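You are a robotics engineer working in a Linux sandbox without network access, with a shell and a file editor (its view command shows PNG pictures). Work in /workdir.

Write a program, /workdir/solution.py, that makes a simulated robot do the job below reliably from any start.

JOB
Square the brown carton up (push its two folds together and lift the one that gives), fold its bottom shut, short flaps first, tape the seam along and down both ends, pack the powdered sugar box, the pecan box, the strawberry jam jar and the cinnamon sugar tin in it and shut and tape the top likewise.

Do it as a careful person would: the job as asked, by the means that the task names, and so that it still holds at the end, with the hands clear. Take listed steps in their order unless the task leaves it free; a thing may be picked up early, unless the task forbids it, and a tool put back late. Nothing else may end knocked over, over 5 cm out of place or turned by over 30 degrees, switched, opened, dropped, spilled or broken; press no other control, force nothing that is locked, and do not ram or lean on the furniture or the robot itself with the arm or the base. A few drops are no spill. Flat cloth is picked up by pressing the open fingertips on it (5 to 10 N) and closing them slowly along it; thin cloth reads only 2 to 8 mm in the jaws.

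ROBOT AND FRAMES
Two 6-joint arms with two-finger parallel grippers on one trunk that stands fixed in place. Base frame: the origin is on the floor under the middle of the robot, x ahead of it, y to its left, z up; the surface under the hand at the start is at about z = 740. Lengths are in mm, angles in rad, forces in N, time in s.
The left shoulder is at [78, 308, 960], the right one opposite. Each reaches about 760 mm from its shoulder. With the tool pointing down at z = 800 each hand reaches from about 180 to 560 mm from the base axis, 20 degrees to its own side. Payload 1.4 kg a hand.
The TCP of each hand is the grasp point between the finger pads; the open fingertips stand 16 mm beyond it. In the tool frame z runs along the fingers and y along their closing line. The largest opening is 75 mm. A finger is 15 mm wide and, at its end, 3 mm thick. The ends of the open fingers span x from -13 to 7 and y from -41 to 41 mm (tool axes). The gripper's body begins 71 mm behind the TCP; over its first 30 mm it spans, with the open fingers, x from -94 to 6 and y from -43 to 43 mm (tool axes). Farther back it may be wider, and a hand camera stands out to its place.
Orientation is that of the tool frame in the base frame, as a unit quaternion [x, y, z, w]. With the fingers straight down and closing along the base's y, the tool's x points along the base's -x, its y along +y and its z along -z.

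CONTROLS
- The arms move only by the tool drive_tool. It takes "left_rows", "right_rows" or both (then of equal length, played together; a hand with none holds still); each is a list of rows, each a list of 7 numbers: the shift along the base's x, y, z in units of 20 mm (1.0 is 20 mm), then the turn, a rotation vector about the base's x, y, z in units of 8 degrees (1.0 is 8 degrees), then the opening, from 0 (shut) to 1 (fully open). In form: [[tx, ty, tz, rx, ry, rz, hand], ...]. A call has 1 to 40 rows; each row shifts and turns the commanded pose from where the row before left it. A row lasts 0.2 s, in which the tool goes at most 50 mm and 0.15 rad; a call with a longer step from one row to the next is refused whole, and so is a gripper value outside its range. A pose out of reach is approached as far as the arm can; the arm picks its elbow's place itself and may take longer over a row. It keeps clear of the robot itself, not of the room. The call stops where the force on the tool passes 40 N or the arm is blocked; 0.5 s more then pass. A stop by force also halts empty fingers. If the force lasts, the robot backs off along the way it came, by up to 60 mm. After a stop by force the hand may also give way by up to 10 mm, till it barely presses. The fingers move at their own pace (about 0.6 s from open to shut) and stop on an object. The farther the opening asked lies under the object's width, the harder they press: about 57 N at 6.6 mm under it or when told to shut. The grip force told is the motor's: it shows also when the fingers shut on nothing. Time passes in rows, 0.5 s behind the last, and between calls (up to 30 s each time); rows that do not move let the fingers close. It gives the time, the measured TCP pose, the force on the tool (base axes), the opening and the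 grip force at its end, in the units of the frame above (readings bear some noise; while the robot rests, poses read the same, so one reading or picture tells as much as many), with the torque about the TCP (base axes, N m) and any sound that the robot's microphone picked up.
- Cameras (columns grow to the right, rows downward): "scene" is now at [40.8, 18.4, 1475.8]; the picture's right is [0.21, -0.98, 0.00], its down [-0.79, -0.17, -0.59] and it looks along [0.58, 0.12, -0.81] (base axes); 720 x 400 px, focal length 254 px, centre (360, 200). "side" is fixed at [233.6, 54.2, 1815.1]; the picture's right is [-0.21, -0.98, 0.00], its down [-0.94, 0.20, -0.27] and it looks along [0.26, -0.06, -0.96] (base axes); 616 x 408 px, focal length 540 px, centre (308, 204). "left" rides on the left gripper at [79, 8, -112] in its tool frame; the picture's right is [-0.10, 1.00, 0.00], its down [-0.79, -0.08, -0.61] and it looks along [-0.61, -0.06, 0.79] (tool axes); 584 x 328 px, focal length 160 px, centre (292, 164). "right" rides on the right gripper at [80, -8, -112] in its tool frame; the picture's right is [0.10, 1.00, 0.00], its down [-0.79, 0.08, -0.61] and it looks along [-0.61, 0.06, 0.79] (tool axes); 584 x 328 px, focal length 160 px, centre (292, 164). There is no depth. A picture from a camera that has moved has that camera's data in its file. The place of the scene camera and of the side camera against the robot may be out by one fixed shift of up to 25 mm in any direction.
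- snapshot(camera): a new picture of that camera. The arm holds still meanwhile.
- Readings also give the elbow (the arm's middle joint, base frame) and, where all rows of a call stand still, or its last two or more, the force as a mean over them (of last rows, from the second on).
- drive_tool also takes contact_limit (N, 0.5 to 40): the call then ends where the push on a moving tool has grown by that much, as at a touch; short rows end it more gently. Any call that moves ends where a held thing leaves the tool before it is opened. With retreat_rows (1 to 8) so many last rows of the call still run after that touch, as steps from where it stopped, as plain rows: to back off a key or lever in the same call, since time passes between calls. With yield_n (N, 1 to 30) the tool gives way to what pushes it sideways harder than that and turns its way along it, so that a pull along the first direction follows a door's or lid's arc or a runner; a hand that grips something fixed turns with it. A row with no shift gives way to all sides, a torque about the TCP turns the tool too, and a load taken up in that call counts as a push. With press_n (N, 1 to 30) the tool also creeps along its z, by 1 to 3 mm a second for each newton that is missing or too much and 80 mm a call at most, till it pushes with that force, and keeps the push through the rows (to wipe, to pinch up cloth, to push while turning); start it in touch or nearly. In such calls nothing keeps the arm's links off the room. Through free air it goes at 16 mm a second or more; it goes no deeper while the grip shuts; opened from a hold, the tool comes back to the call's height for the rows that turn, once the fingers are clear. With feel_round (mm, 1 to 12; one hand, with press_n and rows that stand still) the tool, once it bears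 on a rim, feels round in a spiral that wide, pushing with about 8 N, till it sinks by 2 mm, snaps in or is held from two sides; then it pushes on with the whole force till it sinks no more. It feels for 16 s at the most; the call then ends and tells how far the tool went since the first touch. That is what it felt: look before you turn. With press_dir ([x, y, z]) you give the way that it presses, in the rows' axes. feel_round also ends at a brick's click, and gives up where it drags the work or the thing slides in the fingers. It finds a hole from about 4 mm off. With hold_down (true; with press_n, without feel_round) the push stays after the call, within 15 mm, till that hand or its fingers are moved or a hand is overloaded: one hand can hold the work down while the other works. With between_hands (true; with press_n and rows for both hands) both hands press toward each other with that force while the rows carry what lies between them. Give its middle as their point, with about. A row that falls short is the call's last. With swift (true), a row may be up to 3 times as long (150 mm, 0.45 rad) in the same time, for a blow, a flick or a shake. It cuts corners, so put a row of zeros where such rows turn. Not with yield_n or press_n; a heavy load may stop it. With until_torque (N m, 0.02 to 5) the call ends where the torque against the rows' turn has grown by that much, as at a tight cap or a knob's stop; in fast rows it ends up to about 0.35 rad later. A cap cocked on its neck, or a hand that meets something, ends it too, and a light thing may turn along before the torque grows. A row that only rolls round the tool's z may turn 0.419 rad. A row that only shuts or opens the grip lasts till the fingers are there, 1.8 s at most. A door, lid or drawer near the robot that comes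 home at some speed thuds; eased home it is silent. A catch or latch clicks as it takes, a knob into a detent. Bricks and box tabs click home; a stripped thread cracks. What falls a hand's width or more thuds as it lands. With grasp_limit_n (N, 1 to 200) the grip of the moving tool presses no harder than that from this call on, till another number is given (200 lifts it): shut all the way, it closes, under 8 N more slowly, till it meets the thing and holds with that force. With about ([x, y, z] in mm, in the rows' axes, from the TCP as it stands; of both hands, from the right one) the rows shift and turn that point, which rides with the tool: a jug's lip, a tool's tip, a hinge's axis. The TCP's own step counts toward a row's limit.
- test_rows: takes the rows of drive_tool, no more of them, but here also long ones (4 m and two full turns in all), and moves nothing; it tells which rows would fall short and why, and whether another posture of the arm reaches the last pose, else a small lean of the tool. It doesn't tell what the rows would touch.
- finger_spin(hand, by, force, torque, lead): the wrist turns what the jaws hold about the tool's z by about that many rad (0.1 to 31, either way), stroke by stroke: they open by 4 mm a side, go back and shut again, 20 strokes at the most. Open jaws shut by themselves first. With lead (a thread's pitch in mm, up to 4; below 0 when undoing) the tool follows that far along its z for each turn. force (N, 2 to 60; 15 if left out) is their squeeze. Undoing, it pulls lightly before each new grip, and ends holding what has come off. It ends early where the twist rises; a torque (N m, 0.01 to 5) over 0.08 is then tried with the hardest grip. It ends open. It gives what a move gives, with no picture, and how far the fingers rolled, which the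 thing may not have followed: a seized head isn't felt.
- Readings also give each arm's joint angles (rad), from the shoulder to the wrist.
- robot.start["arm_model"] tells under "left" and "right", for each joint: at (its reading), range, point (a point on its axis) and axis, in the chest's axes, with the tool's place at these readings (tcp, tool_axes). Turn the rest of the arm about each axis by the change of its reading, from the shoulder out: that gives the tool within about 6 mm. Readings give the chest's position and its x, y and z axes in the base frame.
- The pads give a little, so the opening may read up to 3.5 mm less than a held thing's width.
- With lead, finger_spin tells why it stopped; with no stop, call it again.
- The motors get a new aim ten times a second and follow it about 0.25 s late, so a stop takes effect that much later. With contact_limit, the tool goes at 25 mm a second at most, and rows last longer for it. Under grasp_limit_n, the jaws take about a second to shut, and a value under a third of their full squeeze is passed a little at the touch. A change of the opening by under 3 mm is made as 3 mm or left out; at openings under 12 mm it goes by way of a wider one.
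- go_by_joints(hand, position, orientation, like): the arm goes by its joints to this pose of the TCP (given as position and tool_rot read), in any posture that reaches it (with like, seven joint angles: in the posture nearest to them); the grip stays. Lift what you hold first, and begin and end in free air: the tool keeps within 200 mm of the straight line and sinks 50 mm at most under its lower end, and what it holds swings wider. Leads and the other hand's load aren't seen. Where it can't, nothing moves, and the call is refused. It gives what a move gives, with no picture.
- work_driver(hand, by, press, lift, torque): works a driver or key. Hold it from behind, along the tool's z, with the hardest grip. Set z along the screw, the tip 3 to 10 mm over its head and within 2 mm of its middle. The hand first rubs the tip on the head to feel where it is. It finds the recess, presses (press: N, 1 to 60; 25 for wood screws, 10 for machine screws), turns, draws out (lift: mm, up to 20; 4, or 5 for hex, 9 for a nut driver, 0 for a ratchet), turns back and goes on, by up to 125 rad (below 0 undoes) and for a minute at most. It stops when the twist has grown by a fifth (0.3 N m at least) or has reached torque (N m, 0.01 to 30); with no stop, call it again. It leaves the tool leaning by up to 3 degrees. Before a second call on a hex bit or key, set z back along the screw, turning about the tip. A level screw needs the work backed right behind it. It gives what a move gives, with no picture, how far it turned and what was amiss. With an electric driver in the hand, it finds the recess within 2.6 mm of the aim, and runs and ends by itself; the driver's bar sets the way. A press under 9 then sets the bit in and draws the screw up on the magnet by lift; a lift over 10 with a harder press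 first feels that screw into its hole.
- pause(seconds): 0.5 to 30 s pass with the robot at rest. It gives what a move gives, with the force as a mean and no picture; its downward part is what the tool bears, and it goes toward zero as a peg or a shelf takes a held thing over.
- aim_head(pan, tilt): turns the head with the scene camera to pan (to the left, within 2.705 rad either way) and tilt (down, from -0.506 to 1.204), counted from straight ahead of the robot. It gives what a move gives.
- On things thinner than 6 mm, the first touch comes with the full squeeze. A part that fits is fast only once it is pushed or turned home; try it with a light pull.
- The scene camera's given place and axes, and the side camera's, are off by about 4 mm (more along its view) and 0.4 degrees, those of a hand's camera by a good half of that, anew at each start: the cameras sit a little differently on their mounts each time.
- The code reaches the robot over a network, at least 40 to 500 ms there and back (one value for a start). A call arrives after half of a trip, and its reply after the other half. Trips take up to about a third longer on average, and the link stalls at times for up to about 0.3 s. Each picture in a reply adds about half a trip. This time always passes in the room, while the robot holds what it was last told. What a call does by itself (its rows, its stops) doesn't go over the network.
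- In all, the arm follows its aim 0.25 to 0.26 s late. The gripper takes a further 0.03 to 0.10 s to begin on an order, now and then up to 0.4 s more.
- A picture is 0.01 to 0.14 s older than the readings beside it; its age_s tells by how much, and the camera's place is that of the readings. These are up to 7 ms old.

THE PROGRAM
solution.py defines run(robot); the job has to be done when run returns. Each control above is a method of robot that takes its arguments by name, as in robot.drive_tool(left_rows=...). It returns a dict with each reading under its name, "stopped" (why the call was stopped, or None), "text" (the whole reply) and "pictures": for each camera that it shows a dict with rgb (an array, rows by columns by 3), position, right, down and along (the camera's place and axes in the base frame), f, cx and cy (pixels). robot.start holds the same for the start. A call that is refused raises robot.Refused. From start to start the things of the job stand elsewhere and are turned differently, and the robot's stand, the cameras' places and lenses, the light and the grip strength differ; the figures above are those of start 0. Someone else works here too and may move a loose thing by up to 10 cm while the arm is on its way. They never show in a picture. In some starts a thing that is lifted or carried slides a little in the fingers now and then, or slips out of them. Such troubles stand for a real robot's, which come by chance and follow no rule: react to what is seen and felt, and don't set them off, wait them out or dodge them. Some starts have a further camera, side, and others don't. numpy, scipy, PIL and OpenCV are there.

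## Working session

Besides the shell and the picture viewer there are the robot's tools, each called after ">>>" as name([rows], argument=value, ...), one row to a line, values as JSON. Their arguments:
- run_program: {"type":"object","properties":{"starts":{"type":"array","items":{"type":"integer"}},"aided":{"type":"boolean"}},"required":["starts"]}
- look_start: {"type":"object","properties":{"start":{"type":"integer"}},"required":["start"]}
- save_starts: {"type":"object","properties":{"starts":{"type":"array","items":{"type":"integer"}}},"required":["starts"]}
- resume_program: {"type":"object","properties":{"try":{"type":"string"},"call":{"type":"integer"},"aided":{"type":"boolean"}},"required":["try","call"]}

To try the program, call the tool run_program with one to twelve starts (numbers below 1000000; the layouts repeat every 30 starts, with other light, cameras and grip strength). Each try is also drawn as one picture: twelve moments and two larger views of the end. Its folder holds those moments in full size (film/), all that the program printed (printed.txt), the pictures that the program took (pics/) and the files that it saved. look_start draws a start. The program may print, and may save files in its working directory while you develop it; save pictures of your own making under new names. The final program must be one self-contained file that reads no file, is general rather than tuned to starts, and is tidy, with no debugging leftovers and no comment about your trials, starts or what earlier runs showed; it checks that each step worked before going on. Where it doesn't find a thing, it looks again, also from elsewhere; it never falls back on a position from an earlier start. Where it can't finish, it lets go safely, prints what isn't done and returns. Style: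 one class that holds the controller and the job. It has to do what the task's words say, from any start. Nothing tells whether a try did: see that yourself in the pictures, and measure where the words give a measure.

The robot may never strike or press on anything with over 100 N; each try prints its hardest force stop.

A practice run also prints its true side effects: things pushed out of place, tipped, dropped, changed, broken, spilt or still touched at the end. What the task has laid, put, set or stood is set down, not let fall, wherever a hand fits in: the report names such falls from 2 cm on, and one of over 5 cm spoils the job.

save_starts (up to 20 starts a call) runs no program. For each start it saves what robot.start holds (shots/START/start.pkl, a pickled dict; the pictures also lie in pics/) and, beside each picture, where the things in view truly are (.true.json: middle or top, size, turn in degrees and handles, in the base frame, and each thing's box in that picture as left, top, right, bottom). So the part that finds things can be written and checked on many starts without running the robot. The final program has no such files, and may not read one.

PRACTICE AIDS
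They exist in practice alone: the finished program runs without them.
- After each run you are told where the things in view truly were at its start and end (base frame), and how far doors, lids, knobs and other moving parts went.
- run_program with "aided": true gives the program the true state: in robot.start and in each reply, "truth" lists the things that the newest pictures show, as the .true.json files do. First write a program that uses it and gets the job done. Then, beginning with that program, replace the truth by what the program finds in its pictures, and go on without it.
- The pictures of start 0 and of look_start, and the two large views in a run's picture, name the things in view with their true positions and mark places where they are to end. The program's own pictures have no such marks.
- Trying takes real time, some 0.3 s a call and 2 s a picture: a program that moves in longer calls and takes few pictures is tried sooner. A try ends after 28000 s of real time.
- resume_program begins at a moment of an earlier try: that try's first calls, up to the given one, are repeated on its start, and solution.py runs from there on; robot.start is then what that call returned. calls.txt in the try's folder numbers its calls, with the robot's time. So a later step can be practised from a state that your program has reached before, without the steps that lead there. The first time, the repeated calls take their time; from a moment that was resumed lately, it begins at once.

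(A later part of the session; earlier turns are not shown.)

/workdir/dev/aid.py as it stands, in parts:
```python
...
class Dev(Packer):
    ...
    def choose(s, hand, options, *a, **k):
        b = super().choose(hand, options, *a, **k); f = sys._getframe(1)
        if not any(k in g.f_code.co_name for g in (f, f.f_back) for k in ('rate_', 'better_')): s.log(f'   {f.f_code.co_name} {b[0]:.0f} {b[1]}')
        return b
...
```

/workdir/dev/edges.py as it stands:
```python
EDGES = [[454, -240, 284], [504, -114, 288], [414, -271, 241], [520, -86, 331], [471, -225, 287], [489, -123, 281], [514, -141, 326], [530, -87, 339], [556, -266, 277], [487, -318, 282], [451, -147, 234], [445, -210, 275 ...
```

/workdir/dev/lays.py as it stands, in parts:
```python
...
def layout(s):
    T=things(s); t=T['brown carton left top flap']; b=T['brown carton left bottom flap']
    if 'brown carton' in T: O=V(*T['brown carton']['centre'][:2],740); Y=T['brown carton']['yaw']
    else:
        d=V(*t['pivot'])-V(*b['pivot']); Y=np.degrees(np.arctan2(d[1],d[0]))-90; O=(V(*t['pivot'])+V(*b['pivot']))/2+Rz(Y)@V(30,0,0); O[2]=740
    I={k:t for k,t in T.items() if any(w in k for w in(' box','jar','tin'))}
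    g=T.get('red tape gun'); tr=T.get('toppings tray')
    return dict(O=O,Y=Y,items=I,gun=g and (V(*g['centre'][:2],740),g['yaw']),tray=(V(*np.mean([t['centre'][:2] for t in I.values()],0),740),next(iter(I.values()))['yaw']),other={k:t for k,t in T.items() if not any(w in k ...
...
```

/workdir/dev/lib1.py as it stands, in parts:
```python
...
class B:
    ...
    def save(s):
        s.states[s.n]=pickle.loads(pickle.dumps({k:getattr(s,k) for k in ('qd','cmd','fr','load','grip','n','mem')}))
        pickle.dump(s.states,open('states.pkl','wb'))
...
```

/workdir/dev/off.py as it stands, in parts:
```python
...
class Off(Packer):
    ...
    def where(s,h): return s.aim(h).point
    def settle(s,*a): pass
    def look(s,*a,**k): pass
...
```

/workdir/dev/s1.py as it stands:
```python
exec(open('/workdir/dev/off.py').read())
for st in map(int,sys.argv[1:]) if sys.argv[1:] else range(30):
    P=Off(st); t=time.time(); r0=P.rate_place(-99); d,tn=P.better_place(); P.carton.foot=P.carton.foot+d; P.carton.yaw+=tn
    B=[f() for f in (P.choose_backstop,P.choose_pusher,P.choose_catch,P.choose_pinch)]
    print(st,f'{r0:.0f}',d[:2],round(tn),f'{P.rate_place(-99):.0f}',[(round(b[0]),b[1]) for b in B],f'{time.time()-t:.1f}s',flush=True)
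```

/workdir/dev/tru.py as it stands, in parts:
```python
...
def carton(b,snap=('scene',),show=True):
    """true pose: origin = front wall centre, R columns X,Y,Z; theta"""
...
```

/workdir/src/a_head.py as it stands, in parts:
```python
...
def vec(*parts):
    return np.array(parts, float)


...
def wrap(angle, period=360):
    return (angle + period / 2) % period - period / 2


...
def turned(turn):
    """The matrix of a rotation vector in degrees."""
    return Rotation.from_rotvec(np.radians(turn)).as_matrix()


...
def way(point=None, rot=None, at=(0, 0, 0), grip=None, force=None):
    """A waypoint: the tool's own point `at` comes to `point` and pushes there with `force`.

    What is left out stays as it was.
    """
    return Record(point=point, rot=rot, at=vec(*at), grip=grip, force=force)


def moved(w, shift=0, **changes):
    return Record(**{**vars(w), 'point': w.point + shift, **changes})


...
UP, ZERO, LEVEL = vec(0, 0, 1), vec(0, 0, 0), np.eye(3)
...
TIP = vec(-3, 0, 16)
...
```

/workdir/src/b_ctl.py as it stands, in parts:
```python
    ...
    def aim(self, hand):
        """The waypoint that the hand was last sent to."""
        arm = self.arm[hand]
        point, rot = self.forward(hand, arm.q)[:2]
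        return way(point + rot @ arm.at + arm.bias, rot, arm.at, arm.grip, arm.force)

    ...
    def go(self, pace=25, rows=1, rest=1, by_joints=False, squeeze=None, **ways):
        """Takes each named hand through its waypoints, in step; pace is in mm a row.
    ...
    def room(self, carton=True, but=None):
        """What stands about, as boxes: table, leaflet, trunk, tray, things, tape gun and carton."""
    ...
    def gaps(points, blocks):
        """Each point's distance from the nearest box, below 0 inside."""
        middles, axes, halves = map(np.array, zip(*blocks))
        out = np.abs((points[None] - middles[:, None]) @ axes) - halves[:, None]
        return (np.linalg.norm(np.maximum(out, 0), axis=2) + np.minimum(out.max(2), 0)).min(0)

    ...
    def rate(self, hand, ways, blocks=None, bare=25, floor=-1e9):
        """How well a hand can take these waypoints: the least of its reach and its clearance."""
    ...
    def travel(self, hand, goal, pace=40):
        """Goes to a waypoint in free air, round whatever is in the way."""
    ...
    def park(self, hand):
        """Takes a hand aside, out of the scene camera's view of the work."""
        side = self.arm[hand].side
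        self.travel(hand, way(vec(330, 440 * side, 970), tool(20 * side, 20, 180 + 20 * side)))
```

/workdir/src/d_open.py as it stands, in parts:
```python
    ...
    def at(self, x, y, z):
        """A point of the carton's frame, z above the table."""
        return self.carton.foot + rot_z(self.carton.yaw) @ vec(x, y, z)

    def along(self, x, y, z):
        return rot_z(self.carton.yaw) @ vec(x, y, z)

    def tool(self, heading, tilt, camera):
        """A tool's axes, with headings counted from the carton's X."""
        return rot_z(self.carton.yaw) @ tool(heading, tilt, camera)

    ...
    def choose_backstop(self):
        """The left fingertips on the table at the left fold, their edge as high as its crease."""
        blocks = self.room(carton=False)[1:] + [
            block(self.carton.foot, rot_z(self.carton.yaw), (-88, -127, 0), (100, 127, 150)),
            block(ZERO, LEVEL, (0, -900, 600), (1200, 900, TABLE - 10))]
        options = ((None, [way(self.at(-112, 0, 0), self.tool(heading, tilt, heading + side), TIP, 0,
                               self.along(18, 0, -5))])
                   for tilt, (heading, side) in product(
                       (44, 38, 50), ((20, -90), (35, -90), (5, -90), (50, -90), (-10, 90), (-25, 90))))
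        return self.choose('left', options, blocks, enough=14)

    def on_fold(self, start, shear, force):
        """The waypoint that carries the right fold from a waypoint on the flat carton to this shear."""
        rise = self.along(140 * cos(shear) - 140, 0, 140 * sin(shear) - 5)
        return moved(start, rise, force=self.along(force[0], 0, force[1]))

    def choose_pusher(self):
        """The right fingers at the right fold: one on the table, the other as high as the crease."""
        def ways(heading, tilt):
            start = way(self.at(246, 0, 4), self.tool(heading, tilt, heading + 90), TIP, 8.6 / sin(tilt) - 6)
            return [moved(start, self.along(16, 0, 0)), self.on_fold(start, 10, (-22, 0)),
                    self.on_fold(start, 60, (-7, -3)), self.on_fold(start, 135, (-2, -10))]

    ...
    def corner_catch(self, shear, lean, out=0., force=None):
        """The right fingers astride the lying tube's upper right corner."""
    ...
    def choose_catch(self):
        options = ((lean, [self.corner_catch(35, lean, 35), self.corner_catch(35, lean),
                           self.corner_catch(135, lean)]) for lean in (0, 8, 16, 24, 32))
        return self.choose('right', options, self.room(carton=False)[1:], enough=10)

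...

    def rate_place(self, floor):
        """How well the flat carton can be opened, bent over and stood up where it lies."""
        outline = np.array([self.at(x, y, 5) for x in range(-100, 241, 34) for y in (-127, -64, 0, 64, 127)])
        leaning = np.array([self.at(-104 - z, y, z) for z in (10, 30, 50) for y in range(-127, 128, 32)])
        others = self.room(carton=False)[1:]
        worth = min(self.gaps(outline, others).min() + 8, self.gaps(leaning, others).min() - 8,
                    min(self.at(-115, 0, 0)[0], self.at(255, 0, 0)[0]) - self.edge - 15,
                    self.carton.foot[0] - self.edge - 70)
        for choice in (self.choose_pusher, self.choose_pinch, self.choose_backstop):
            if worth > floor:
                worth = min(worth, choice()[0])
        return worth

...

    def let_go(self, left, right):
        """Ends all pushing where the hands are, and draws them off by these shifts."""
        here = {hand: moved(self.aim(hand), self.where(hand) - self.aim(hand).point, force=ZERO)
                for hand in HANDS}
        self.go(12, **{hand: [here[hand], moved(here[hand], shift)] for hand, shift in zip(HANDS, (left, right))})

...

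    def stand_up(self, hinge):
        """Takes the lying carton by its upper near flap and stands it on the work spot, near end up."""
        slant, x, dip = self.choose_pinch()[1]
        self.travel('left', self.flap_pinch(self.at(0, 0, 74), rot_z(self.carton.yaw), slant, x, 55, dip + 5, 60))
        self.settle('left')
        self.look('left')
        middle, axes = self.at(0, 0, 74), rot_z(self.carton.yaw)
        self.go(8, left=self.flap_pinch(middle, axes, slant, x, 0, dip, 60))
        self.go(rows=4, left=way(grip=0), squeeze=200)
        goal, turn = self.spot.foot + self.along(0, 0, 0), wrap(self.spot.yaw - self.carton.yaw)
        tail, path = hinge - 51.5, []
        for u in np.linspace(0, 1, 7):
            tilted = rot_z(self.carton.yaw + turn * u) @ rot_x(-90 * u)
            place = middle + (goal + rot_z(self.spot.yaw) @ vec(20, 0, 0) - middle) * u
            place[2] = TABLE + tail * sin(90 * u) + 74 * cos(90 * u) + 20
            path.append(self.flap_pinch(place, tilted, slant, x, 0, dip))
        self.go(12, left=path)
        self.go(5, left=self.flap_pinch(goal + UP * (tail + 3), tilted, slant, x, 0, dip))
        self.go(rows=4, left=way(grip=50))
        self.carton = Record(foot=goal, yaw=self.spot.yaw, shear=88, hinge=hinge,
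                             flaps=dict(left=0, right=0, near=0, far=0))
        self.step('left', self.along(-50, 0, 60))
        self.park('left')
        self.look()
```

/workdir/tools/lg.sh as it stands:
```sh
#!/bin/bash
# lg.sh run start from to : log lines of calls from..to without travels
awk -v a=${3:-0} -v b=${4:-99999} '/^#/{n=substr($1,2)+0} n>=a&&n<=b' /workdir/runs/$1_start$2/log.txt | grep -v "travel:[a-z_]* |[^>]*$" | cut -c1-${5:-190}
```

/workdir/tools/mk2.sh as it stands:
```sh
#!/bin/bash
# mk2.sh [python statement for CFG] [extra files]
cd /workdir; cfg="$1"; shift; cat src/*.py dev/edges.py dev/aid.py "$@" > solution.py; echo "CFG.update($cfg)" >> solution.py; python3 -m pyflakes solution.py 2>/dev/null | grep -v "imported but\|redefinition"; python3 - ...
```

```bash
cd /workdir; python3 - <<'E'
s=open('src/d_open.py').read()
a=s.index("    def rate_place"); b=s.index("    def let_go")
s=s[:a]+'''    def outline(self):
        return np.array([self.at(x, y, 5) for x in range(-100, 241, 34) for y in range(-127, 128, 42)])

    def rate_place(self, floor):
        """How well the flat carton can be opened, bent over and stood up where it lies."""
        leaning = np.array([self.at(-104 - z, y, z) for z in (10, 30, 50) for y in range(-127, 128, 32)])
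        others = self.room(carton=False)[1:]
        worth = min(self.gaps(self.outline(), others).min() + 4, self.gaps(leaning, others).min() - 8,
                    min(self.at(-120, 0, 0)[0], self.at(272, 0, 0)[0]) - self.edge - 10,
                    self.carton.foot[0] - self.edge - 70)
        for choice in (self.choose_pusher, self.choose_pinch, self.choose_backstop):
            if worth > floor:
                worth = min(worth, choice()[0])
        return worth

    def as_if(self, shift, turn, question, *arguments):
        """Answers a question about the carton as if it were shifted and turned."""
        home = self.carton
        self.carton = Record(**{**vars(home), 'foot': home.foot + shift, 'yaw': home.yaw + turn})
        answer = question(*arguments)
        self.carton = home
        return answer

    def slide_path(self, shift, turn):
        """The stops (shift, turn) of a slide that keeps the carton off other things, and its rate."""
        others, best = self.room(carton=False)[1:], (-1e9, None)
        now = min(10, self.gaps(self.outline(), others).min())
        for via in (shift / 2, shift * vec(1, 0, 0), shift * vec(0, 1, 0)):
            for early in (turn / 2, 0, turn):
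                stops = np.array([(0, 0, 0, 0), (*via, early), (*shift, turn)])
                places = np.vstack([np.linspace(a, b, 5)[1:] for a, b in zip(stops, stops[1:])])
                outlines = np.vstack([self.as_if(p[:3], p[3], self.outline) for p in places])
                worth = self.gaps(outlines, others).min() - now + 15
                if worth > best[0]:
                    best = (worth, [(via, early), (shift, turn)])
                if worth >= 14:
                    return best
        return best

    def choose_press(self, hand, x, path):
        """Fingertips over the flat carton, on it, and on it at each stop of a slide."""
        spots = [self.as_if(*stop, self.at, x, -25, 6) for stop in [(ZERO, 0), *path]]
        heading = -45 if hand == 'left' else 10
        options = ((None, [way(p, tool(heading, tilt, heading + 180), TIP, 0)
                           for p in (spots[0] + UP * 40, *spots)]) for tilt in range(0, 49, 8))
        return self.choose(hand, options, self.room(carton=False)[1:], enough=12)

    def better_place(self):
        """The shortest slide of the flat carton that leaves room and reach for both hands."""
        yaw, best = self.carton.yaw, (min(14, self.rate_place(-1e9)), None)
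        turns = {0, *(wrap(goal - yaw) for goal in (-100, -88) if abs(goal - yaw) > 10)}
        moves = [(2.5 + math.hypot(x, y) / 50 + abs(turn) / 12, vec(x, y, 0), turn)
                 for x, y, turn in product(range(-125, 51, 25), range(-150, 126, 25), turns)]
        for cost, shift, turn in sorted(moves, key=lambda move: move[0]):
            if 14 - cost <= best[0]:
                break
            worth = min(14, self.as_if(shift, turn, self.rate_place, best[0] + cost))
            if worth - cost > best[0]:
                clear, path = self.slide_path(shift, turn)
                if min(worth, clear) - cost > best[0] and (not turn or self.choose_press('left', -55, path)[0] >= 8):
                    best = (min(worth, clear) - cost, path)
        return best[1]

    def slide_flat(self):
        """Slides the flat carton, under the fingertips, to where both hands can work on it."""
        for _ in range(3):
            path = self.better_place()
            if not path:
                return
            both = self.choose_press('left', -55, path)[0] >= 8
            presses, ways = {'left': -55, 'right': 150} if both else {'right': 60}, {}
            for hand, x in presses.items():
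                above, *stops = self.choose_press(hand, x, path)[2]
                self.travel(hand, above)
                press = -4.5 * UP
                ways[hand] = [stops[0], way(force=press)]
                for a, b in zip(stops, stops[1:]):
                    slide = b.point - a.point
                    ways[hand] += [way(force=press + 3.5 * slide / max(10, np.linalg.norm(slide))), b]
                ways[hand].append(way(force=press))
            self.settle(*presses)
            self.go(8, **ways)
            self.let_go(**{hand: UP * 50 for hand in presses})
            for hand in presses:
                self.park(hand)
            self.look()

    def push_folds(self, push, wider):
        """Pushes the two folds together and lifts the right one; if it gives, on to upright."""
        stop, pusher = moved(self.choose_backstop()[2][0], force=ZERO), self.choose_pusher()[2][0]
        pusher = moved(pusher, grip=pusher.grip + wider)
        self.travel('left', moved(stop, UP * 60))
        self.travel('right', moved(pusher, UP * 60))
        self.go(15, left=moved(stop, UP * 22), right=moved(pusher, UP * 22))
        self.settle('left', 'right')
        self.look('left', 'right')
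        self.go(6, left=[moved(stop, -2 * UP), way(force=-3 * UP)],
                right=[moved(pusher, -4 * UP), way(force=-3 * UP)])
        self.go(4, left=moved(stop, self.along(20, 0, -2), force=self.along(2, 0, -3)),
                right=moved(pusher, self.along(-36, 0, -4), force=self.along(-4, 0, -2)))
        self.go(rest=2, left=way(force=self.along(7, 0, -5)), right=way(force=self.along(-10, 0, -1)))
        start = moved(pusher, self.where('right') - pusher.point)
        self.go(4, right=self.on_fold(start, 10, (-10, 0)))

        def hold(push):
            return way(force=self.along(.7 * push, 0, -5))

        def advance():
            return (start.point - self.where('right')) @ self.along(1, 0, 0)

        if self.go(rest=2, left=hold(push), right=way(force=self.along(-push, 0, 0))) and advance() < 30:
            self.go(5, left=[hold(push), hold(14)],
                    right=[self.on_fold(start, 25, (-push, -1)), self.on_fold(start, 45, (-14, -3))])
            if advance() > 30:
                self.go(8, left=[hold(10), hold(8), hold(6), hold(3), hold(0)],
                        right=[self.on_fold(start, shear, force) for shear, force in
                               ((60, (-10, -4)), (75, (-8, -5)), (90, (-6, -5)), (70, (-3, -2)), (50, (0, 0)))])
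                return self.let_go(left=self.along(-20, 0, 50), right=self.along(50, 0, 40))
            self.go(8, left=hold(7), right=self.on_fold(start, 3, (-7, 0)))
        self.let_go(left=self.along(-20, 0, 50), right=self.along(35, 0, 50))

    def let_go(self, **shifts):
        """Ends all pushing where these hands are, and draws them off by the given shifts."""
        here = {hand: moved(self.aim(hand), self.where(hand) - self.aim(hand).point, force=ZERO)
                for hand in shifts}
        self.go(12, **{hand: [w, moved(w, shifts[hand] / 5), moved(w, shifts[hand])] for hand, w in here.items()})

    def bend_over(self):
        """Bends the partly open tube far past square by its corner, so that it springs back to square."""
        lean, stop = self.choose_catch()[1], moved(self.choose_backstop()[2][0], force=ZERO)
        shear = self.carton.shear
        self.travel('left', moved(stop, self.along(-5, 0, 40)))
        self.travel('right', self.corner_catch(shear, lean, 40))
        self.settle('left', 'right')
        self.look('left', 'right')
        self.go(6, left=[moved(stop, UP * 4), moved(stop, self.along(12, 0, -2)), way(force=-5 * UP)],
                right=self.corner_catch(shear, lean))
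        rising = [self.corner_catch(a, lean, force=(-3, 0, np.interp(a, (65, 88), (0, -6))))
                  for a in np.linspace(shear, 88, 6)[1:]]
        self.go(8, right=[*rising, way(force=self.along(-3, 0, -10))])
        self.go(15, left=[way(force=ZERO), moved(stop, self.along(-10, 0, 70)),
                          moved(stop, self.along(-130, 0, 150))])
        self.go(8, right=[self.corner_catch(a, lean, force=(-2, 0, -10)) for a in (105, 120, 135, 140)])
        self.go(8, right=[*(self.corner_catch(a, lean, force=(0, 0, -3)) for a in (130, 115, 102)),
                          self.corner_catch(95, lean, 12, ZERO), self.corner_catch(95, lean, 55)])

    def square_up(self):
        pushes = [(19, 0), (26, 0), (26, -4), (26, 4), (26, -7), (26, 7)]
        for _ in range(8):
            if self.carton.shear > 80:
                return
            if self.carton.shear > 15:
                self.bend_over()
            elif pushes:
                self.push_folds(*pushes.pop(0))
            self.park('right')
            self.look(shear=(88, 2, 35))
        raise RuntimeError('the flat carton does not open')

'''+s[s.index("    def stand_up"):]
s=s.replace("way(self.at(-112, 0, 0), self.tool(heading, tilt, heading + side)","way(self.at(-120, 0, 0), self.tool(heading, tilt, heading + side)")
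s=s.replace("""        options = ((None, [way(self.at(-120, 0, 0), self.tool(heading, tilt, heading + side), TIP, 0,
                               self.along(18, 0, -5))])""","""        options = ((None, [way(self.at(x, 0, 0), self.tool(heading, tilt, heading + side), TIP, 0,
                               self.along(push, 0, -5)) for x, push in ((-120, 0), (-104, 18))])""")
s=s.replace("return [moved(start, self.along(16, 0, 0)), self.on_fold(start, 10, (-22, 0)),\n                    self.on_fold(start, 60, (-7, -3)), self.on_fold(start, 135, (-2, -10))]","return [moved(start, self.along(24, 0, 0)), self.on_fold(start, 10, (-22, 0)),\n                    self.on_fold(start, 45, (-14, -3)), self.on_fold(start, 90, (-6, -5))]")
s=s.replace("for choice in (self.choose_pusher, self.choose_pinch, self.choose_backstop):","for choice in (self.choose_pusher, self.choose_catch, self.choose_pinch, self.choose_backstop):")
s=s.replace("""        self.park('left')
        self.look()
""","""        self.park('left')
        self.look()
        if not self.carton.hinge:
            raise RuntimeError('the carton does not stand')
""")
open('src/d_open.py','w').write(s)
open('dev/s1.py','w').write('''exec(open('/workdir/dev/off.py').read())
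for st in map(int,sys.argv[1:]) if sys.argv[1:] else range(30):
    P=Off(st); t=time.time(); r0=P.rate_place(-99); path=P.better_place(); d,tn=path[-1] if path else (ZERO,0); cl=P.slide_path(d,tn)[0]; lp=P.choose_press('left',-55,path or [])[0]; P.carton.foot=P.carton.foot+d; P.carton.yaw+=tn
    B=[f() for f in (P.choose_backstop,P.choose_pusher,P.choose_catch,P.choose_pinch)]
    print(st,f'{r0:.0f}',d[:2],round(tn),path and path[0][0][:2],f'{P.rate_place(-99):.0f} path {cl:.0f} lp {lp:.0f}',[round(b[0]) for b in B],f'{time.time()-t:.1f}s',flush=True)
''')
E
python3 dev/s1.py; ls dev/guns.json
```

```text
0 8 [-50.   0.] 0 [-25.   0.] 14 path 19 lp 16 [18, 15, 16, 14] 0.2s
1 -9 [-50. -25.] 0 [-25. -12.] 14 path 21 lp 21 [19, 50, 54, 14] 0.1s
2 -5 [  0. -50.] 0 [  0. -25.] 12 path 19 lp 26 [14, 16, 12, 22] 0.8s
3 3 [  0. -50.] 0 [  0. -25.] 15 path 33 lp 20 [15, 30, 18, 15] 0.2s
4 -22 [-50. -75.] -26 [-25. -38.] 15 path 33 lp 19 [15, 25, 25, 28] 1.6s
5 2 [-50. -50.] 0 [-25. -25.] 15 path 21 lp 26 [15, 66, 40, 19] 0.2s
6 -32 [-25. -75.] -19 [-12. -38.] 17 path 15 lp 19 [17, 17, 20, 26] 0.7s
7 -2 [   0. -100.] 0 [  0. -50.] 15 path 49 lp 14 [15, 35, 29, 23] 0.4s
8 -57 [-125.  -50.] 0 [-62. -25.] 18 path 15 lp -11 [19, 18, 19, 33] 0.4s
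9 -19 [-25.   0.] 0 [-12.   0.] 2 path 18 lp -14 [2, 23, 28, 30] 1.2s
10 5 [-25. -25.] 0 [-12. -12.] 14 path 18 lp 13 [17, 64, 34, 14] 0.1s
11 6 [-25.  25.] 0 [-12.  12.] 16 path 34 lp 14 [19, 16, 25, 18] 0.1s
12 -24 [-100.    0.] 0 [-50.   0.] 1 path 27 lp 22 [6, 1, 18, 7] 0.8s
13 -3 [ 25. -75.] 0 [ 12. -38.] 18 path 37 lp 28 [26, 38, 20, 18] 0.4s
14 1 [  0. -75.] 0 [  0. -38.] 15 path 47 lp 30 [23, 46, 47, 15] 0.2s
15 -11 [   0. -125.] 0 [  0. -62.] 15 path 39 lp 16 [15, 16, 19, 36] 0.5s
16 6 [  0. -75.] -17 [  0. -38.] 14 path 33 lp 16 [26, 30, 14, 16] 0.8s
17 -74 [ 0. 25.] -14 [ 0. 12.] 14 path 21 lp 16 [23, 17, 14, 36] 0.6s
18 -6 [-50. -25.] 0 [-25. -12.] 15 path 57 lp 25 [15, 35, 20, 24] 0.3s
19 -5 [-25. -25.] 0 [-12. -12.] 15 path 18 lp 29 [19, 64, 50, 15] 0.1s
20 -61 [-125.  -75.] -32 [-62. -38.] 11 path 15 lp 8 [12, 30, 16, 11] 3.3s
21 -33 [0. 0.] -37 [0. 0.] 14 path 15 lp 14 [27, 28, 14, 16] 1.2s
22 -4 [  0. -50.] 0 [  0. -25.] 16 path 46 lp 25 [16, 16, 20, 36] 0.3s
23 -11 [-100. -125.] 0 [-50. -62.] 3 path 30 lp -18 [3, 32, 18, 36] 1.0s
24 -7 [  0. -75.] 0 [  0. -38.] 4 path 23 lp 7 [4, 15, 10, 26] 0.7s
25 -23 [ 0. 50.] -15 [ 0. 25.] 11 path 20 lp 26 [14, 17, 11, 15] 1.0s
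26 -20 [-100.   25.] 34 [-50.  12.] 13 path 25 lp 18 [13, 17, 25, 18] 1.0s
27 -5 [-25. -75.] 15 [-12. -38.] 15 path 34 lp 18 [17, 15, 29, 36] 0.9s
28 -6 [50. 25.] -17 [25. 12.] 10 path 17 lp 17 [10, 17, 13, 29] 1.3s
29 9 [ 0. 25.] 0 [ 0. 12.] 15 path 19 lp 22 [19, 15, 19, 17] 0.1sls: cannot access 'dev/guns.json': No such file or directory
```

```bash
cd /workdir; cat > /tmp/q.py <<'E'
exec(open('/workdir/dev/off.py').read())
for st in (8,9,12,20,23,24):
    P=Off(st); L=lays.layout(st); print(st,'edge',P.edge,'carton',P.carton.foot[:2],round(P.carton.yaw),'tray',P.tray.foot[:2],round(P.tray.yaw),'gun',P.gun.foot[:2],P.gun.yaw,L['gun'] is not None)
E
python3 /tmp/q.py; python3 - <<'E'
from PIL import Image
import glob
ims=[Image.open(sorted(glob.glob(f'/workdir/shots/{s}/pics/*scene.png'))[0]).convert('RGB').crop((230,40,680,320)) for s in (8,9,12,20,23,24)]
W,H=450,280
S=Image.new('RGB',(W*3,H*2))
for i,m in enumerate(ims): S.paste(m,(i%3*W,i//3*H))
S.save('/workdir/view/s.png')
E
```

```text
8 edge 277 carton [ 556. -266.] -108 tray [516.  62.] -108 gun [ 507. -660.] 10 False
9 edge 282 carton [ 487. -318.] -119 tray [460.  15.] -67 gun [ 512. -660.] 10 False
12 edge 276 carton [ 496. -242.] -88 tray [506.  12.] 90 gun [ 469. -568.] -9.0 True
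20 edge 274 carton [ 483. -237.] -68 tray [399.  14.] 176 gun [ 504. -660.] 10 False
23 edge 286 carton [ 507. -243.] -109 tray [434. -11.] 90 gun [ 516. -660.] 10 False
24 edge 277 carton [ 451. -249.] -92 tray [420.  11.] -30 gun [ 507. -660.] 10 False
```

View /workdir/view/s.png

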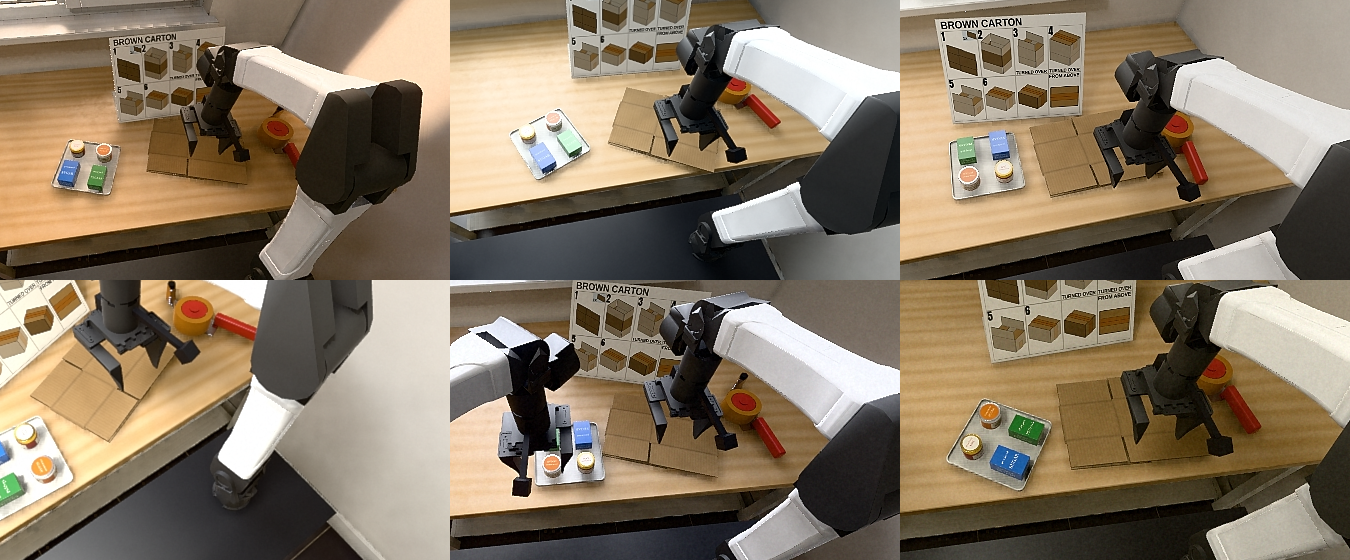

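```bash
cd /workdir; tools/mk2.sh "stop=5,pics=True"
```

```text
(no output)
```

>>> run_program(starts=[3,10], aided=true)

```text
start 3: the program ran to its end; ended at 320 s after 145 calls; force stops 2, the hardest at 40 N; side effects: gc tray tipped; gc tray on the floor; gc tin on the floor; gc sugar on the floor; gc nuts on the floor; bt napkin on the floor; picture: runs/075_start3/film.png
truly, at the start (base frame, mm): brown carton middle [520.0, -86.0, 742.0], turned -83.0 degrees; powdered sugar box middle [468.0, 283.0, 762.0], turned -99.0 degrees; brown carton inside top [471.0, -92.0, 813.0], turned -83.0 degrees; pecan box middle [453.0, 188.0, 760.0], turned -99.0 degrees; strawberry jam jar middle [565.0, 268.0, 766.0], turned -99.0 degrees; cinnamon sugar tin middle [550.0, 173.0, 764.0], turned -99.0 degrees; brown carton left bottom flap middle [430.0, -67.0, 748.0], turned to 0.0 degrees (shut 90.0, open 0.0); brown carton front bottom flap middle [429.0, -97.0, 742.0], turned to 0.0 degrees (shut 90.0, open 0.0); brown carton back bottom flap middle [446.0, -236.0, 751.0], turned to 0.0 degrees (shut 90.0, open 0.0); brown carton left wall middle [516.0, -56.0, 748.0], turned to 2.0 degrees (shut 90.0, open 0.0); brown carton back wall middle [537.0, -225.0, 751.0], turned to 178.0 degrees (shut 90.0, open 0.0); brown carton left top flap middle [603.0, -46.0, 748.0], turned to 0.0 degrees (shut 90.0, open 0.0); brown carton front top flap middle [611.0, -75.0, 742.0], turned to 0.0 degrees (shut 90.0, open 0.0); yellow napkin middle [536.0, 549.0, 764.0], its own corners [[503.0, 579.0, 741.0], [524.0, 431.0, 745.0], [565.0, 575.0, 799.0], [544.0, 673.0, 729.0]], 22% lying open; brown carton back top flap middle [628.0, -214.0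, 751.0], turned to 0.0 degrees (shut 90.0, open 0.0); toppings tray middle [508.0, 228.0, 746.0], turned -99.0 degrees
truly, at the end (base frame, mm): brown carton middle [371.0, 367.0, 742.0], turned -111.0 degrees; powdered sugar box middle [379.0, 811.0, 18.0], turned -90.0 degrees; brown carton inside top [324.0, 385.0, 813.0], turned -111.0 degrees; pecan box middle [358.0, 903.0, 16.0], turned 50.0 degrees; strawberry jam jar middle [-8006.0, 14018.0, -60005.0], turned 34.0 degrees; cinnamon sugar tin middle [538.0, 709.0, 21.0], turned -48.0 degrees; brown carton left wall middle [384.0, 402.0, 775.0], turned to 24.7 degrees (shut 90.0, open 0.0); brown carton left bottom flap middle [302.0, 433.0, 775.0], turned to -0.8 degrees (shut 90.0, open 0.0); brown carton left top flap middle [466.0, 371.0, 775.0], turned to -0.2 degrees (shut 90.0, open 0.0); brown carton front bottom flap middle [285.0, 400.0, 742.0], turned to 0.8 degrees (shut 90.0, open 0.0); brown carton front top flap middle [456.0, 335.0, 742.0], turned to 0.4 degrees (shut 90.0, open 0.0); brown carton back wall middle [325.0, 249.0, 804.0], turned to 155.3 degrees (shut 90.0, open 0.0); brown carton back bottom flap middle [240.0, 281.0, 804.0], turned to 0.8 degrees (shut 90.0, open 0.0); brown carton back top flap middle [411.0, 216.0, 804.0], turned to 0.0 degrees (shut 90.0, open 0.0); brown carton right wall middle [312.0, 214.0, 771.0], turned to 24.7 degrees (shut 90.0, open 0.0); brown carton right bottom flap middle [230.0, 245.0, 771.0], turned to -0.2 degrees (shut 90.0, open 0.0)
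truly, parts that move: brown carton left bottom flap turns from 90 (shut) to 0 (open) degrees: 0 at the start, -1.2 to 0 on the way, -0.8 at the end; brown carton front bottom flap turns from 90 (shut) to 0 (open) degrees: 0 at the start, 0 to 1.1 on the way, 0.8 at the end; brown carton back bottom flap turns from 90 (shut) to 0 (open) degrees: 0 at the start, 0 to 0.8 on the way, 0.8 at the end; brown carton left wall turns from 90 (shut) to 0 (open) degrees: 2 at the start, 2 to 81.6 on the way, 24.7 at the end; brown carton back wall turns from 90 (shut) to 0 (open) degrees: 178 at the start, 98.4 to 178 on the way, 155.3 at the end; brown carton left top flap turns from 90 (shut) to 0 (open) degrees: 0 at the start, -1.2 to 2.4 on the way, -0.2 at the end; brown carton front top flap turns from 90 (shut) to 0 (open) degrees: 0 at the start, -0.1 to 1.3 on the way, 0.4 at the end; brown carton back top flap turns from 90 (shut) to 0 (open) degrees: 0 at the start, 0 to 0 on the way, 0 at the end
FAILED the flat carton does not open
0@0 1@8 2@18 end@145 real 455s | c 348,308,33 yaw -111 th 25

start 10: the program ran to its end; ended at 366 s after 140 calls; force stops 1, the hardest at 40 N; side effects: bt napkin was pushed out of place; picture: runs/075_start10/film.png
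truly, at the start (base frame, mm): brown carton middle [451.0, -147.0, 742.0], turned -108.0 degrees; powdered sugar box middle [366.0, 246.0, 762.0], turned -118.0 degrees; brown carton inside top [404.0, -132.0, 813.0], turned -108.0 degrees; pecan box middle [321.0, 162.0, 760.0], turned -118.0 degrees; strawberry jam jar middle [453.0, 200.0, 766.0], turned -118.0 degrees; cinnamon sugar tin middle [407.0, 115.0, 764.0], turned -118.0 degrees; brown carton back bottom flap middle [321.0, -252.0, 751.0], turned to 0.0 degrees (shut 90.0, open 0.0); brown carton front bottom flap middle [364.0, -119.0, 742.0], turned to 0.0 degrees (shut 90.0, open 0.0); brown carton left bottom flap middle [377.0, -91.0, 748.0], turned to 0.0 degrees (shut 90.0, open 0.0); brown carton back wall middle [408.0, -280.0, 751.0], turned to 178.0 degrees (shut 90.0, open 0.0); toppings tray middle [386.0, 181.0, 746.0], turned -118.0 degrees; brown carton left wall middle [460.0, -119.0, 748.0], turned to 2.0 degrees (shut 90.0, open 0.0); brown carton back top flap middle [494.0, -309.0, 751.0], turned to 0.0 degrees (shut 90.0, open 0.0); brown carton front top flap middle [538.0, -176.0, 742.0], turned to 0.0 degrees (shut 90.0, open 0.0); brown carton left top flap middle [544.0, -146.0, 748.0], turned to 0.0 degrees (shut 90.0, open 0.0); carton leaflet middle [708.0, -105.0, 873.0], turned -98.0 degrees
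truly, at the end (base frame, mm): brown carton middle [552.0, 475.0, 743.0], turned -97.0 degrees; powdered sugar box middle [340.0, 207.0, 762.0], turned -171.0 degrees; brown carton inside top [503.0, 480.0, 815.0], turned -97.0 degrees; pecan box middle [305.0, 146.0, 760.0], turned -123.0 degrees; strawberry jam jar middle [403.0, 204.0, 768.0], turned -162.0 degrees; cinnamon sugar tin middle [412.0, 155.0, 764.0], turned -100.0 degrees; brown carton left bottom flap middle [469.0, 517.0, 760.0], turned to -0.4 degrees (shut 90.0, open 0.0); brown carton front bottom flap middle [461.0, 486.0, 744.0], turned to 0.9 degrees (shut 90.0, open 0.0); brown carton left wall middle [556.0, 506.0, 760.0], turned to 10.1 degrees (shut 90.0, open 0.0); yellow napkin middle [446.0, 615.0, 749.0], its own corners [[406.0, 627.0, 741.0], [469.0, 467.0, 741.0], [546.0, 692.0, 743.0], [448.0, 675.0, 661.0]], 26% lying open; brown carton left top flap middle [642.0, 496.0, 760.0], turned to -0.7 degrees (shut 90.0, open 0.0); brown carton back bottom flap middle [445.0, 349.0, 770.0], turned to -1.0 degrees (shut 90.0, open 0.0); brown carton front top flap middle [643.0, 465.0, 743.0], turned to 0.7 degrees (shut 90.0, open 0.0); brown carton back wall middle [535.0, 338.0, 770.0], turned to 169.9 degrees (shut 90.0, open 0.0); brown carton right bottom flap middle [445.0, 318.0, 754.0], turned to 1.0 degrees (shut 90.0, open 0.0); brown carton back top flap middle [626.0, 327.0, 770.0], turned to -0.6 degrees (shut 90.0, open 0.0)
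truly, parts that move: brown carton back bottom flap turns from 90 (shut) to 0 (open) degrees: 0 at the start, -2.5 to 0 on the way, -1 at the end; brown carton front bottom flap turns from 90 (shut) to 0 (open) degrees: 0 at the start, 0 to 3.3 on the way, 0.9 at the end; brown carton left bottom flap turns from 90 (shut) to 0 (open) degrees: 0 at the start, -2.8 to 1.3 on the way, -0.4 at the end; brown carton back wall turns from 90 (shut) to 0 (open) degrees: 178 at the start, 104.4 to 178 on the way, 169.9 at the end; brown carton left wall turns from 90 (shut) to 0 (open) degrees: 2 at the start, 2 to 75.6 on the way, 10.1 at the end; brown carton back top flap turns from 90 (shut) to 0 (open) degrees: 0 at the start, -1.3 to 0 on the way, -0.6 at the end; brown carton front top flap turns from 90 (shut) to 0 (open) degrees: 0 at the start, 0 to 4.1 on the way, 0.7 at the end; brown carton left top flap turns from 90 (shut) to 0 (open) degrees: 0 at the start, -1.3 to 0 on the way, -0.7 at the end
FAILED the flat carton does not open
0@0 1@8 2@18 end@140 real 257s | c 544,407,16 yaw -97 th 10
```

```bash
cd /workdir; tools/lg.sh 075 3 8 200 170
```

```text
   choose_press 22 None
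#14 slide_flat:18 l(3,-26,14) e[8 5 8] F[-1 0 -5] w0 r(204,-28,11) e[5 3 5] F[-1 0 -6] w0 | c 534,-214,6 yaw -84 th 2 
#15 let_go:4 l(7,-21,80) e[4 5 15] F[1 1 -4] w0 r(205,-29,61) e[1 -1 -1] F[0 0 0] w0 | c 534,-213,6 yaw -84 th 2 
== 2 square the carton up (call 18)
   choose_backstop 15 None
   choose_pusher 15 None
#21 push_folds:6 l(-118,-5,22) e[2 -5 0] F[-1 0 1] w0 r(270,0,26) e[0 0 0] F[0 0 1] w15 | c 534,-213,6 yaw -84 th 2 
#26 push_folds:9 l(-122,-0,5) e[-1 0 7] F[1 1 -3] w0 r(271,0,7) e[1 0 7] F[0 1 -4] w15 | c 534,-214,6 yaw -84 th 2 
#27 push_folds:11 l(-115,-2,5) e[-15 -2  7] F[8 2 -7] w0 r(232,4,9) e[-2 4 9] F[-4 0 -3] w15 | c 531,-194,6 yaw -84 th 2 
#28 push_folds:13 l(-113,-2,6) e[-13 -2  8] F[13 2 -9] w0 r(229,2,8) e[-5 2 8] F[-9 0 -2] w15 | c 530,-194,6 yaw -84 th 2 
#29 push_folds:15 r(228,3,32) e[1 2 4] F[-11  1 -3] w15 | c 531,-195,18 yaw -84 th 2 up [7, 1, 100] 
#30 push_folds:23 l(-109,-2,9) e[-9 -2 11] F[19 2 -9] w0 r(222,2,31) e[-4 0 3] F[-19  0 -2] w14 | c 530,-194,18 yaw -84 th 12 
#31 push_folds:24 l(-110,-1,7) e[-10 0  9] F[15 2 -9] w0 r(118,6,138) e[-70  5 36] F[-4 -2 -8] w15 | c 524,-139,74 yaw -82 th 82 up [-1, 0, 100] 
#32 push_folds:27 l(-114,1,4) e[-14  2  6] F[6 1 -9] w0 r(179,7,116) e[0 5 6] F[0 0 -3] w15 | c 525,-169,61 yaw -82 th 55 
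#33 let_go:4 l(-134,2,55) e[0 1 1] F[0 0 -1] w0 r(230,5,157) e[1 -2 1] F[0 0 0] w15 | c 526,-176,55 yaw -81 th 46 
   choose_catch 14 24
   choose_backstop 14 None
#44 bend_over:8 l(-119,5,4) e[-11  5  6] F[5 0 -9] w0 r(185,11,95) e[1 1 1] F[0 0 0] w40 | c 527,-172,49 yaw -81 th 40 
#45 bend_over:12 r(114,7,128) e[20 -1 -7] F[-8  2 -12] w43 | c 524,-134,68 yaw -80 th 66 
#46 bend_over:13 l(-154,-3,35) e[96  -3 -115] F[-48 -5 55] w0 r(111,3,117) e[18 -5 -18] F[-6 1 -8] w40 | c 514,-116,72 yaw -79 th 58 up [-14, 0, 99]   >>stopped in row 8 
#47 bend_over:13 l(-247,0,154) e[3 0 4] F[-1 0 0] w0 r(88,-13,92) e[-5 -21 -43] F[1 -1 1] w39 | c 503,-89,48 yaw -82 th 40 
#48 bend_over:15 r(2,-29,58) e[11 -32 -33] F[-3 1 -7] w42 | c 488,9,35 yaw -88 th 2 up [16, 1, 99] 
#49 bend_over:16 r(111,-16,169) e[-1 -1 -3] F[0 0 1] w39 | c 492,9,29 yaw -86 th 21 
   choose_catch 23 16
   choose_backstop -9 None
#58 bend_over:8 l(-103,5,28) e[5 5 30] F[2  2 -11] w0 r(222,7,44) e[-1 0 1] F[0 0 0] w39 | c 492,9,25 yaw -87 th 18 
#59 bend_over:12 r(137,11,126) e[44 5 -7] F[-18  5 -19] w43 | c 502,44,72 yaw -86 th 44 up [14, -1, 99] 
#60 bend_over:13 l(-155,-1,90) e[95 -1 -60] F[-53 -33 37] w0 r(106,-14,90) e[13 -19 -43] F[-2 0 -4] w40 | c 483,97,53 yaw -89 th 17 up [17, 0, 98]   >>stopped in row 11 (
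#61 bend_over:13 l(-251,1,152) e[-1 1 2] F[0 0 0] w0 r(106,-16,87) e[14 -21 -47] F[-2 0 -3] w40 | c 482,96,52 yaw -89 th 15 up [18, 0, 98] 
#62 bend_over:15 r(-8,-11,79) e[1 -13 -13] F[-3  1 -13] w44 | c 476,221,49 yaw -88 th 2 up [25, 1, 97] 
#63 bend_over:16 r(112,-13,172) e[-1 -2 -1] F[1 0 2] w40 | c 475,193,28 yaw -87 th 20 
   choose_catch -34 32
   choose_backstop 26 None
#73 bend_over:8 l(-108,4,15) e[0 4 17] F[1 1 -9] w0 r(226,12,43) e[1 -1 0] F[0 0 1] w40 | c 475,194,26 yaw -87 th 19 
#74 bend_over:12 r(128,22,127) e[34 11 -9] F[-16  6 -18] w43 | c 484,235,77 yaw -83 th 35 up [22, -1, 98] lT=2
#75 bend_over:13 l(-279,36,110) e[-41 52 -35] F[0 0 1] w0 | c 465,266,55 yaw -88 th 2 up [28, -3, 96] 
#76 bend_over:15 l(-281,40,122) e[-43 55 -24] F[0 0 -1] w0 r(4,-2,110) e[-25 23 26] F[4 -6 -8] w41 | c 460,377,69 yaw -89 th 2 up [37, 0, 93]   >>stopped in row 18 (right
#77 bend_over:16 l(-281,40,122) e[0 0 0] F[0 0 0] w0 r(84,-10,105) e[-27 10 -65] F[9 -4 12] w40 | c 449,311,56 yaw -86 th 30 up [11, 0, 99]   >>stopped in row 15 (right h
#78 bend_over:16 l(-277,35,109) e[4 -5 -13] F[0 -1 2] w0 r(109,-18,172) e[-1 1 2] F[0 0 0] w40 | c 454,306,31 yaw -85 th 23 
   choose_catch -95 32
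   choose_backstop 24 None
#89 bend_over:8 l(-119,1,2) e[-11  1  4] F[2 1 -7] w0 r(224,14,51) e[2 0 4] F[-1 1 -1] w40 | c 454,306,30 yaw -85 th 22 
#90 bend_over:12 l(-119,1,5) e[-11  1  7] F[2 1 -7] w0 r(142,52,129) e[48 42 -6] F[-12 -1 -12] w40 | c 475,347,72 yaw -77 th 48 up [9, -8, 99]   >>stopped in row 27 (righ
#91 bend_over:13 l(-255,4,81) e[-61 56 -52] F[0 -1 3] w0 | c 466,365,70 yaw -74 th 41 up [11, 5, 99] 
#92 bend_over:15 r(118,-93,12) e[21 -26 -60] F[2 -2 1] w40 | c 385,397,9 yaw -99 th 3 up [-4, 0, 100]   >>right hand out of reach, approached as far as the arm can: row 1
#93 bend_over:16 r(120,-29,147) e[9 -9 -23] F[6 -4 7] w40 | c 410,414,33 yaw -87 th 25   >>heard: crash, thud, thud, thud, thud
   choose_catch -155 32
   choose_backstop 10 None
#104 bend_over:8 l(-119,0,3) e[-12  1  5] F[2 1 -8] w0 r(228,6,37) e[9 -7 -16] F[0 0 1] w40 | c 411,418,23 yaw -86 th 16 
#105 bend_over:12 l(-118,1,6) e[-12  1  8] F[3 1 -9] w0 r(161,8,107) e[29 22 -22] F[10 -12  8] w41 | c 414,440,57 yaw -84 th 48   >>stopped in row 23 (right hand): the ar
#106 bend_over:13 l(-126,-2,30) e[25 59 -93] F[-22 -13 37] w0 r(162,10,110) e[0 2 4] F[-2 1 -2] w39 | c 415,446,57 yaw -85 th 42 up [4, 0, 100]   >>stopped in row 4 (righ
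#107 bend_over:13 l(-206,-28,80) e[-55 33 -43] F[0 1 -3] w0 r(167,6,89) e[5 -3 -17] F[4 -3 5] w39 | c 414,448,45 yaw -86 th 36 
#108 bend_over:15 r(200,-98,13) e[18 -12 -50] F[5 -4 7] w39 | c 399,432,27 yaw -99 th 14 up [-23, 0, 97]   >>right hand out of reach, approached as far as the arm can: ro
#109 bend_over:16 r(200,-98,13) e[61 -62 -150] F[-8 8 -2] w39 | c 399,432,27 yaw -99 th 14 up [-24, 0, 97]   >>right hand out of reach, approached as far as the arm can: 
   choose_backstop -36 None
   choose_pusher -79 None
#114 push_folds:6 l(-89,-14,15) e[14 -5 -6] F[0 -1 1] w0 r(282,-12,7) e[12 -12 -19] F[-1 1 1] w8 | c 400,436,15 yaw -99 th 9 
#121 push_folds:9 l(-97,-14,9) e[7 -4 11] F[8  2 -18] w0 r(273,1,4) e[3 0 4] F[-6 2 -9] w8 | c 400,435,6 yaw -99 th 2 
#122 push_folds:11 l(-94,-13,13) e[6 -11 15] F[8  4 -17] w0 r(265,-0,8) e[32 0 8] F[-12  1 -8] w8 | c 400,433,6 yaw -99 th 2   >>stopped in row 6 (right hand): the force 
#123 push_folds:13 l(-83,-11,11) e[11 2 -2] F[1 1 -4] w0 r(208,-9,73) e[-58 -9 65] F[3 0 1] w8 | c 400,422,7 yaw -99 th 2 
#124 push_folds:15 r(159,-22,152) e[-47 -13 60] F[1 0 1] w8 | c 400,422,7 yaw -99 th 2 
#125 push_folds:23 l(-53,8,10) e[41 21 -2] F[4  1 -10] w0 r(106,-54,286) e[-100 -45 194] F[3 0 -1] w8 | c 407,391,9 yaw -102 th 4 
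#126 let_go:4 l(-74,8,58) e[0 0 -3] F[0 -1 1] w0 r(251,-84,250) e[7 -5 -24] F[10 -2 12] w8 | c 399,364,20 yaw -99 th 14 
   choose_backstop 2 None
   choose_pusher -31 None
#131 push_folds:6 l(-118,-2,16) e[2 -2 -6] F[-1 -1 4] w0 r(270,-6,23) e[0 -6 -3] F[5 -1 6] w4 | c 399,364,21 yaw -99 th 14 
#138 push_folds:9 l(-128,5,4) e[-8 5 6] F[1 0 -5] w0 r(271,1,4) e[1 1 4] F[-1 0 -4] w4 | c 399,364,21 yaw -99 th 14 
#139 push_folds:11 l(-126,7,6) e[-26  7  8] F[7  2 -12] w0 r(261,2,6) e[26 2 6] F[-16  2 -15] w4 | c 399,364,21 yaw -99 th 14   >>stopped in row 7 (right hand): the force
#140 push_folds:13 l(-111,1,4) e[15 -5 -2] F[5 0 -5] w0 r(210,0,60) e[-51 -1 54] F[-2 0 -1] w4 | c 400,377,43 yaw -99 th 34 
#141 push_folds:15 r(160,-8,136) e[-48 -8 57] F[-4 1 -2] w4 | c 401,402,85 yaw -101 th 52 up [19, 0, 98] 
#142 push_folds:23 l(-37,-4,11) e[89 -10  4] F[0 0 -1] w0 r(96,-37,265) e[-112 -37 186] F[0 0 0] w4 | c 394,405,149 yaw -103 th 48 up [78, 0, 63] 
#143 let_go:4 l(-56,-4,60) e[1 0 0] F[0 0 0] w0 r(195,-61,253) e[10 -6 -28] F[6 -1 9] w4 | c 348,308,33 yaw -111 th 25 
FAILED the flat carton does not open
```

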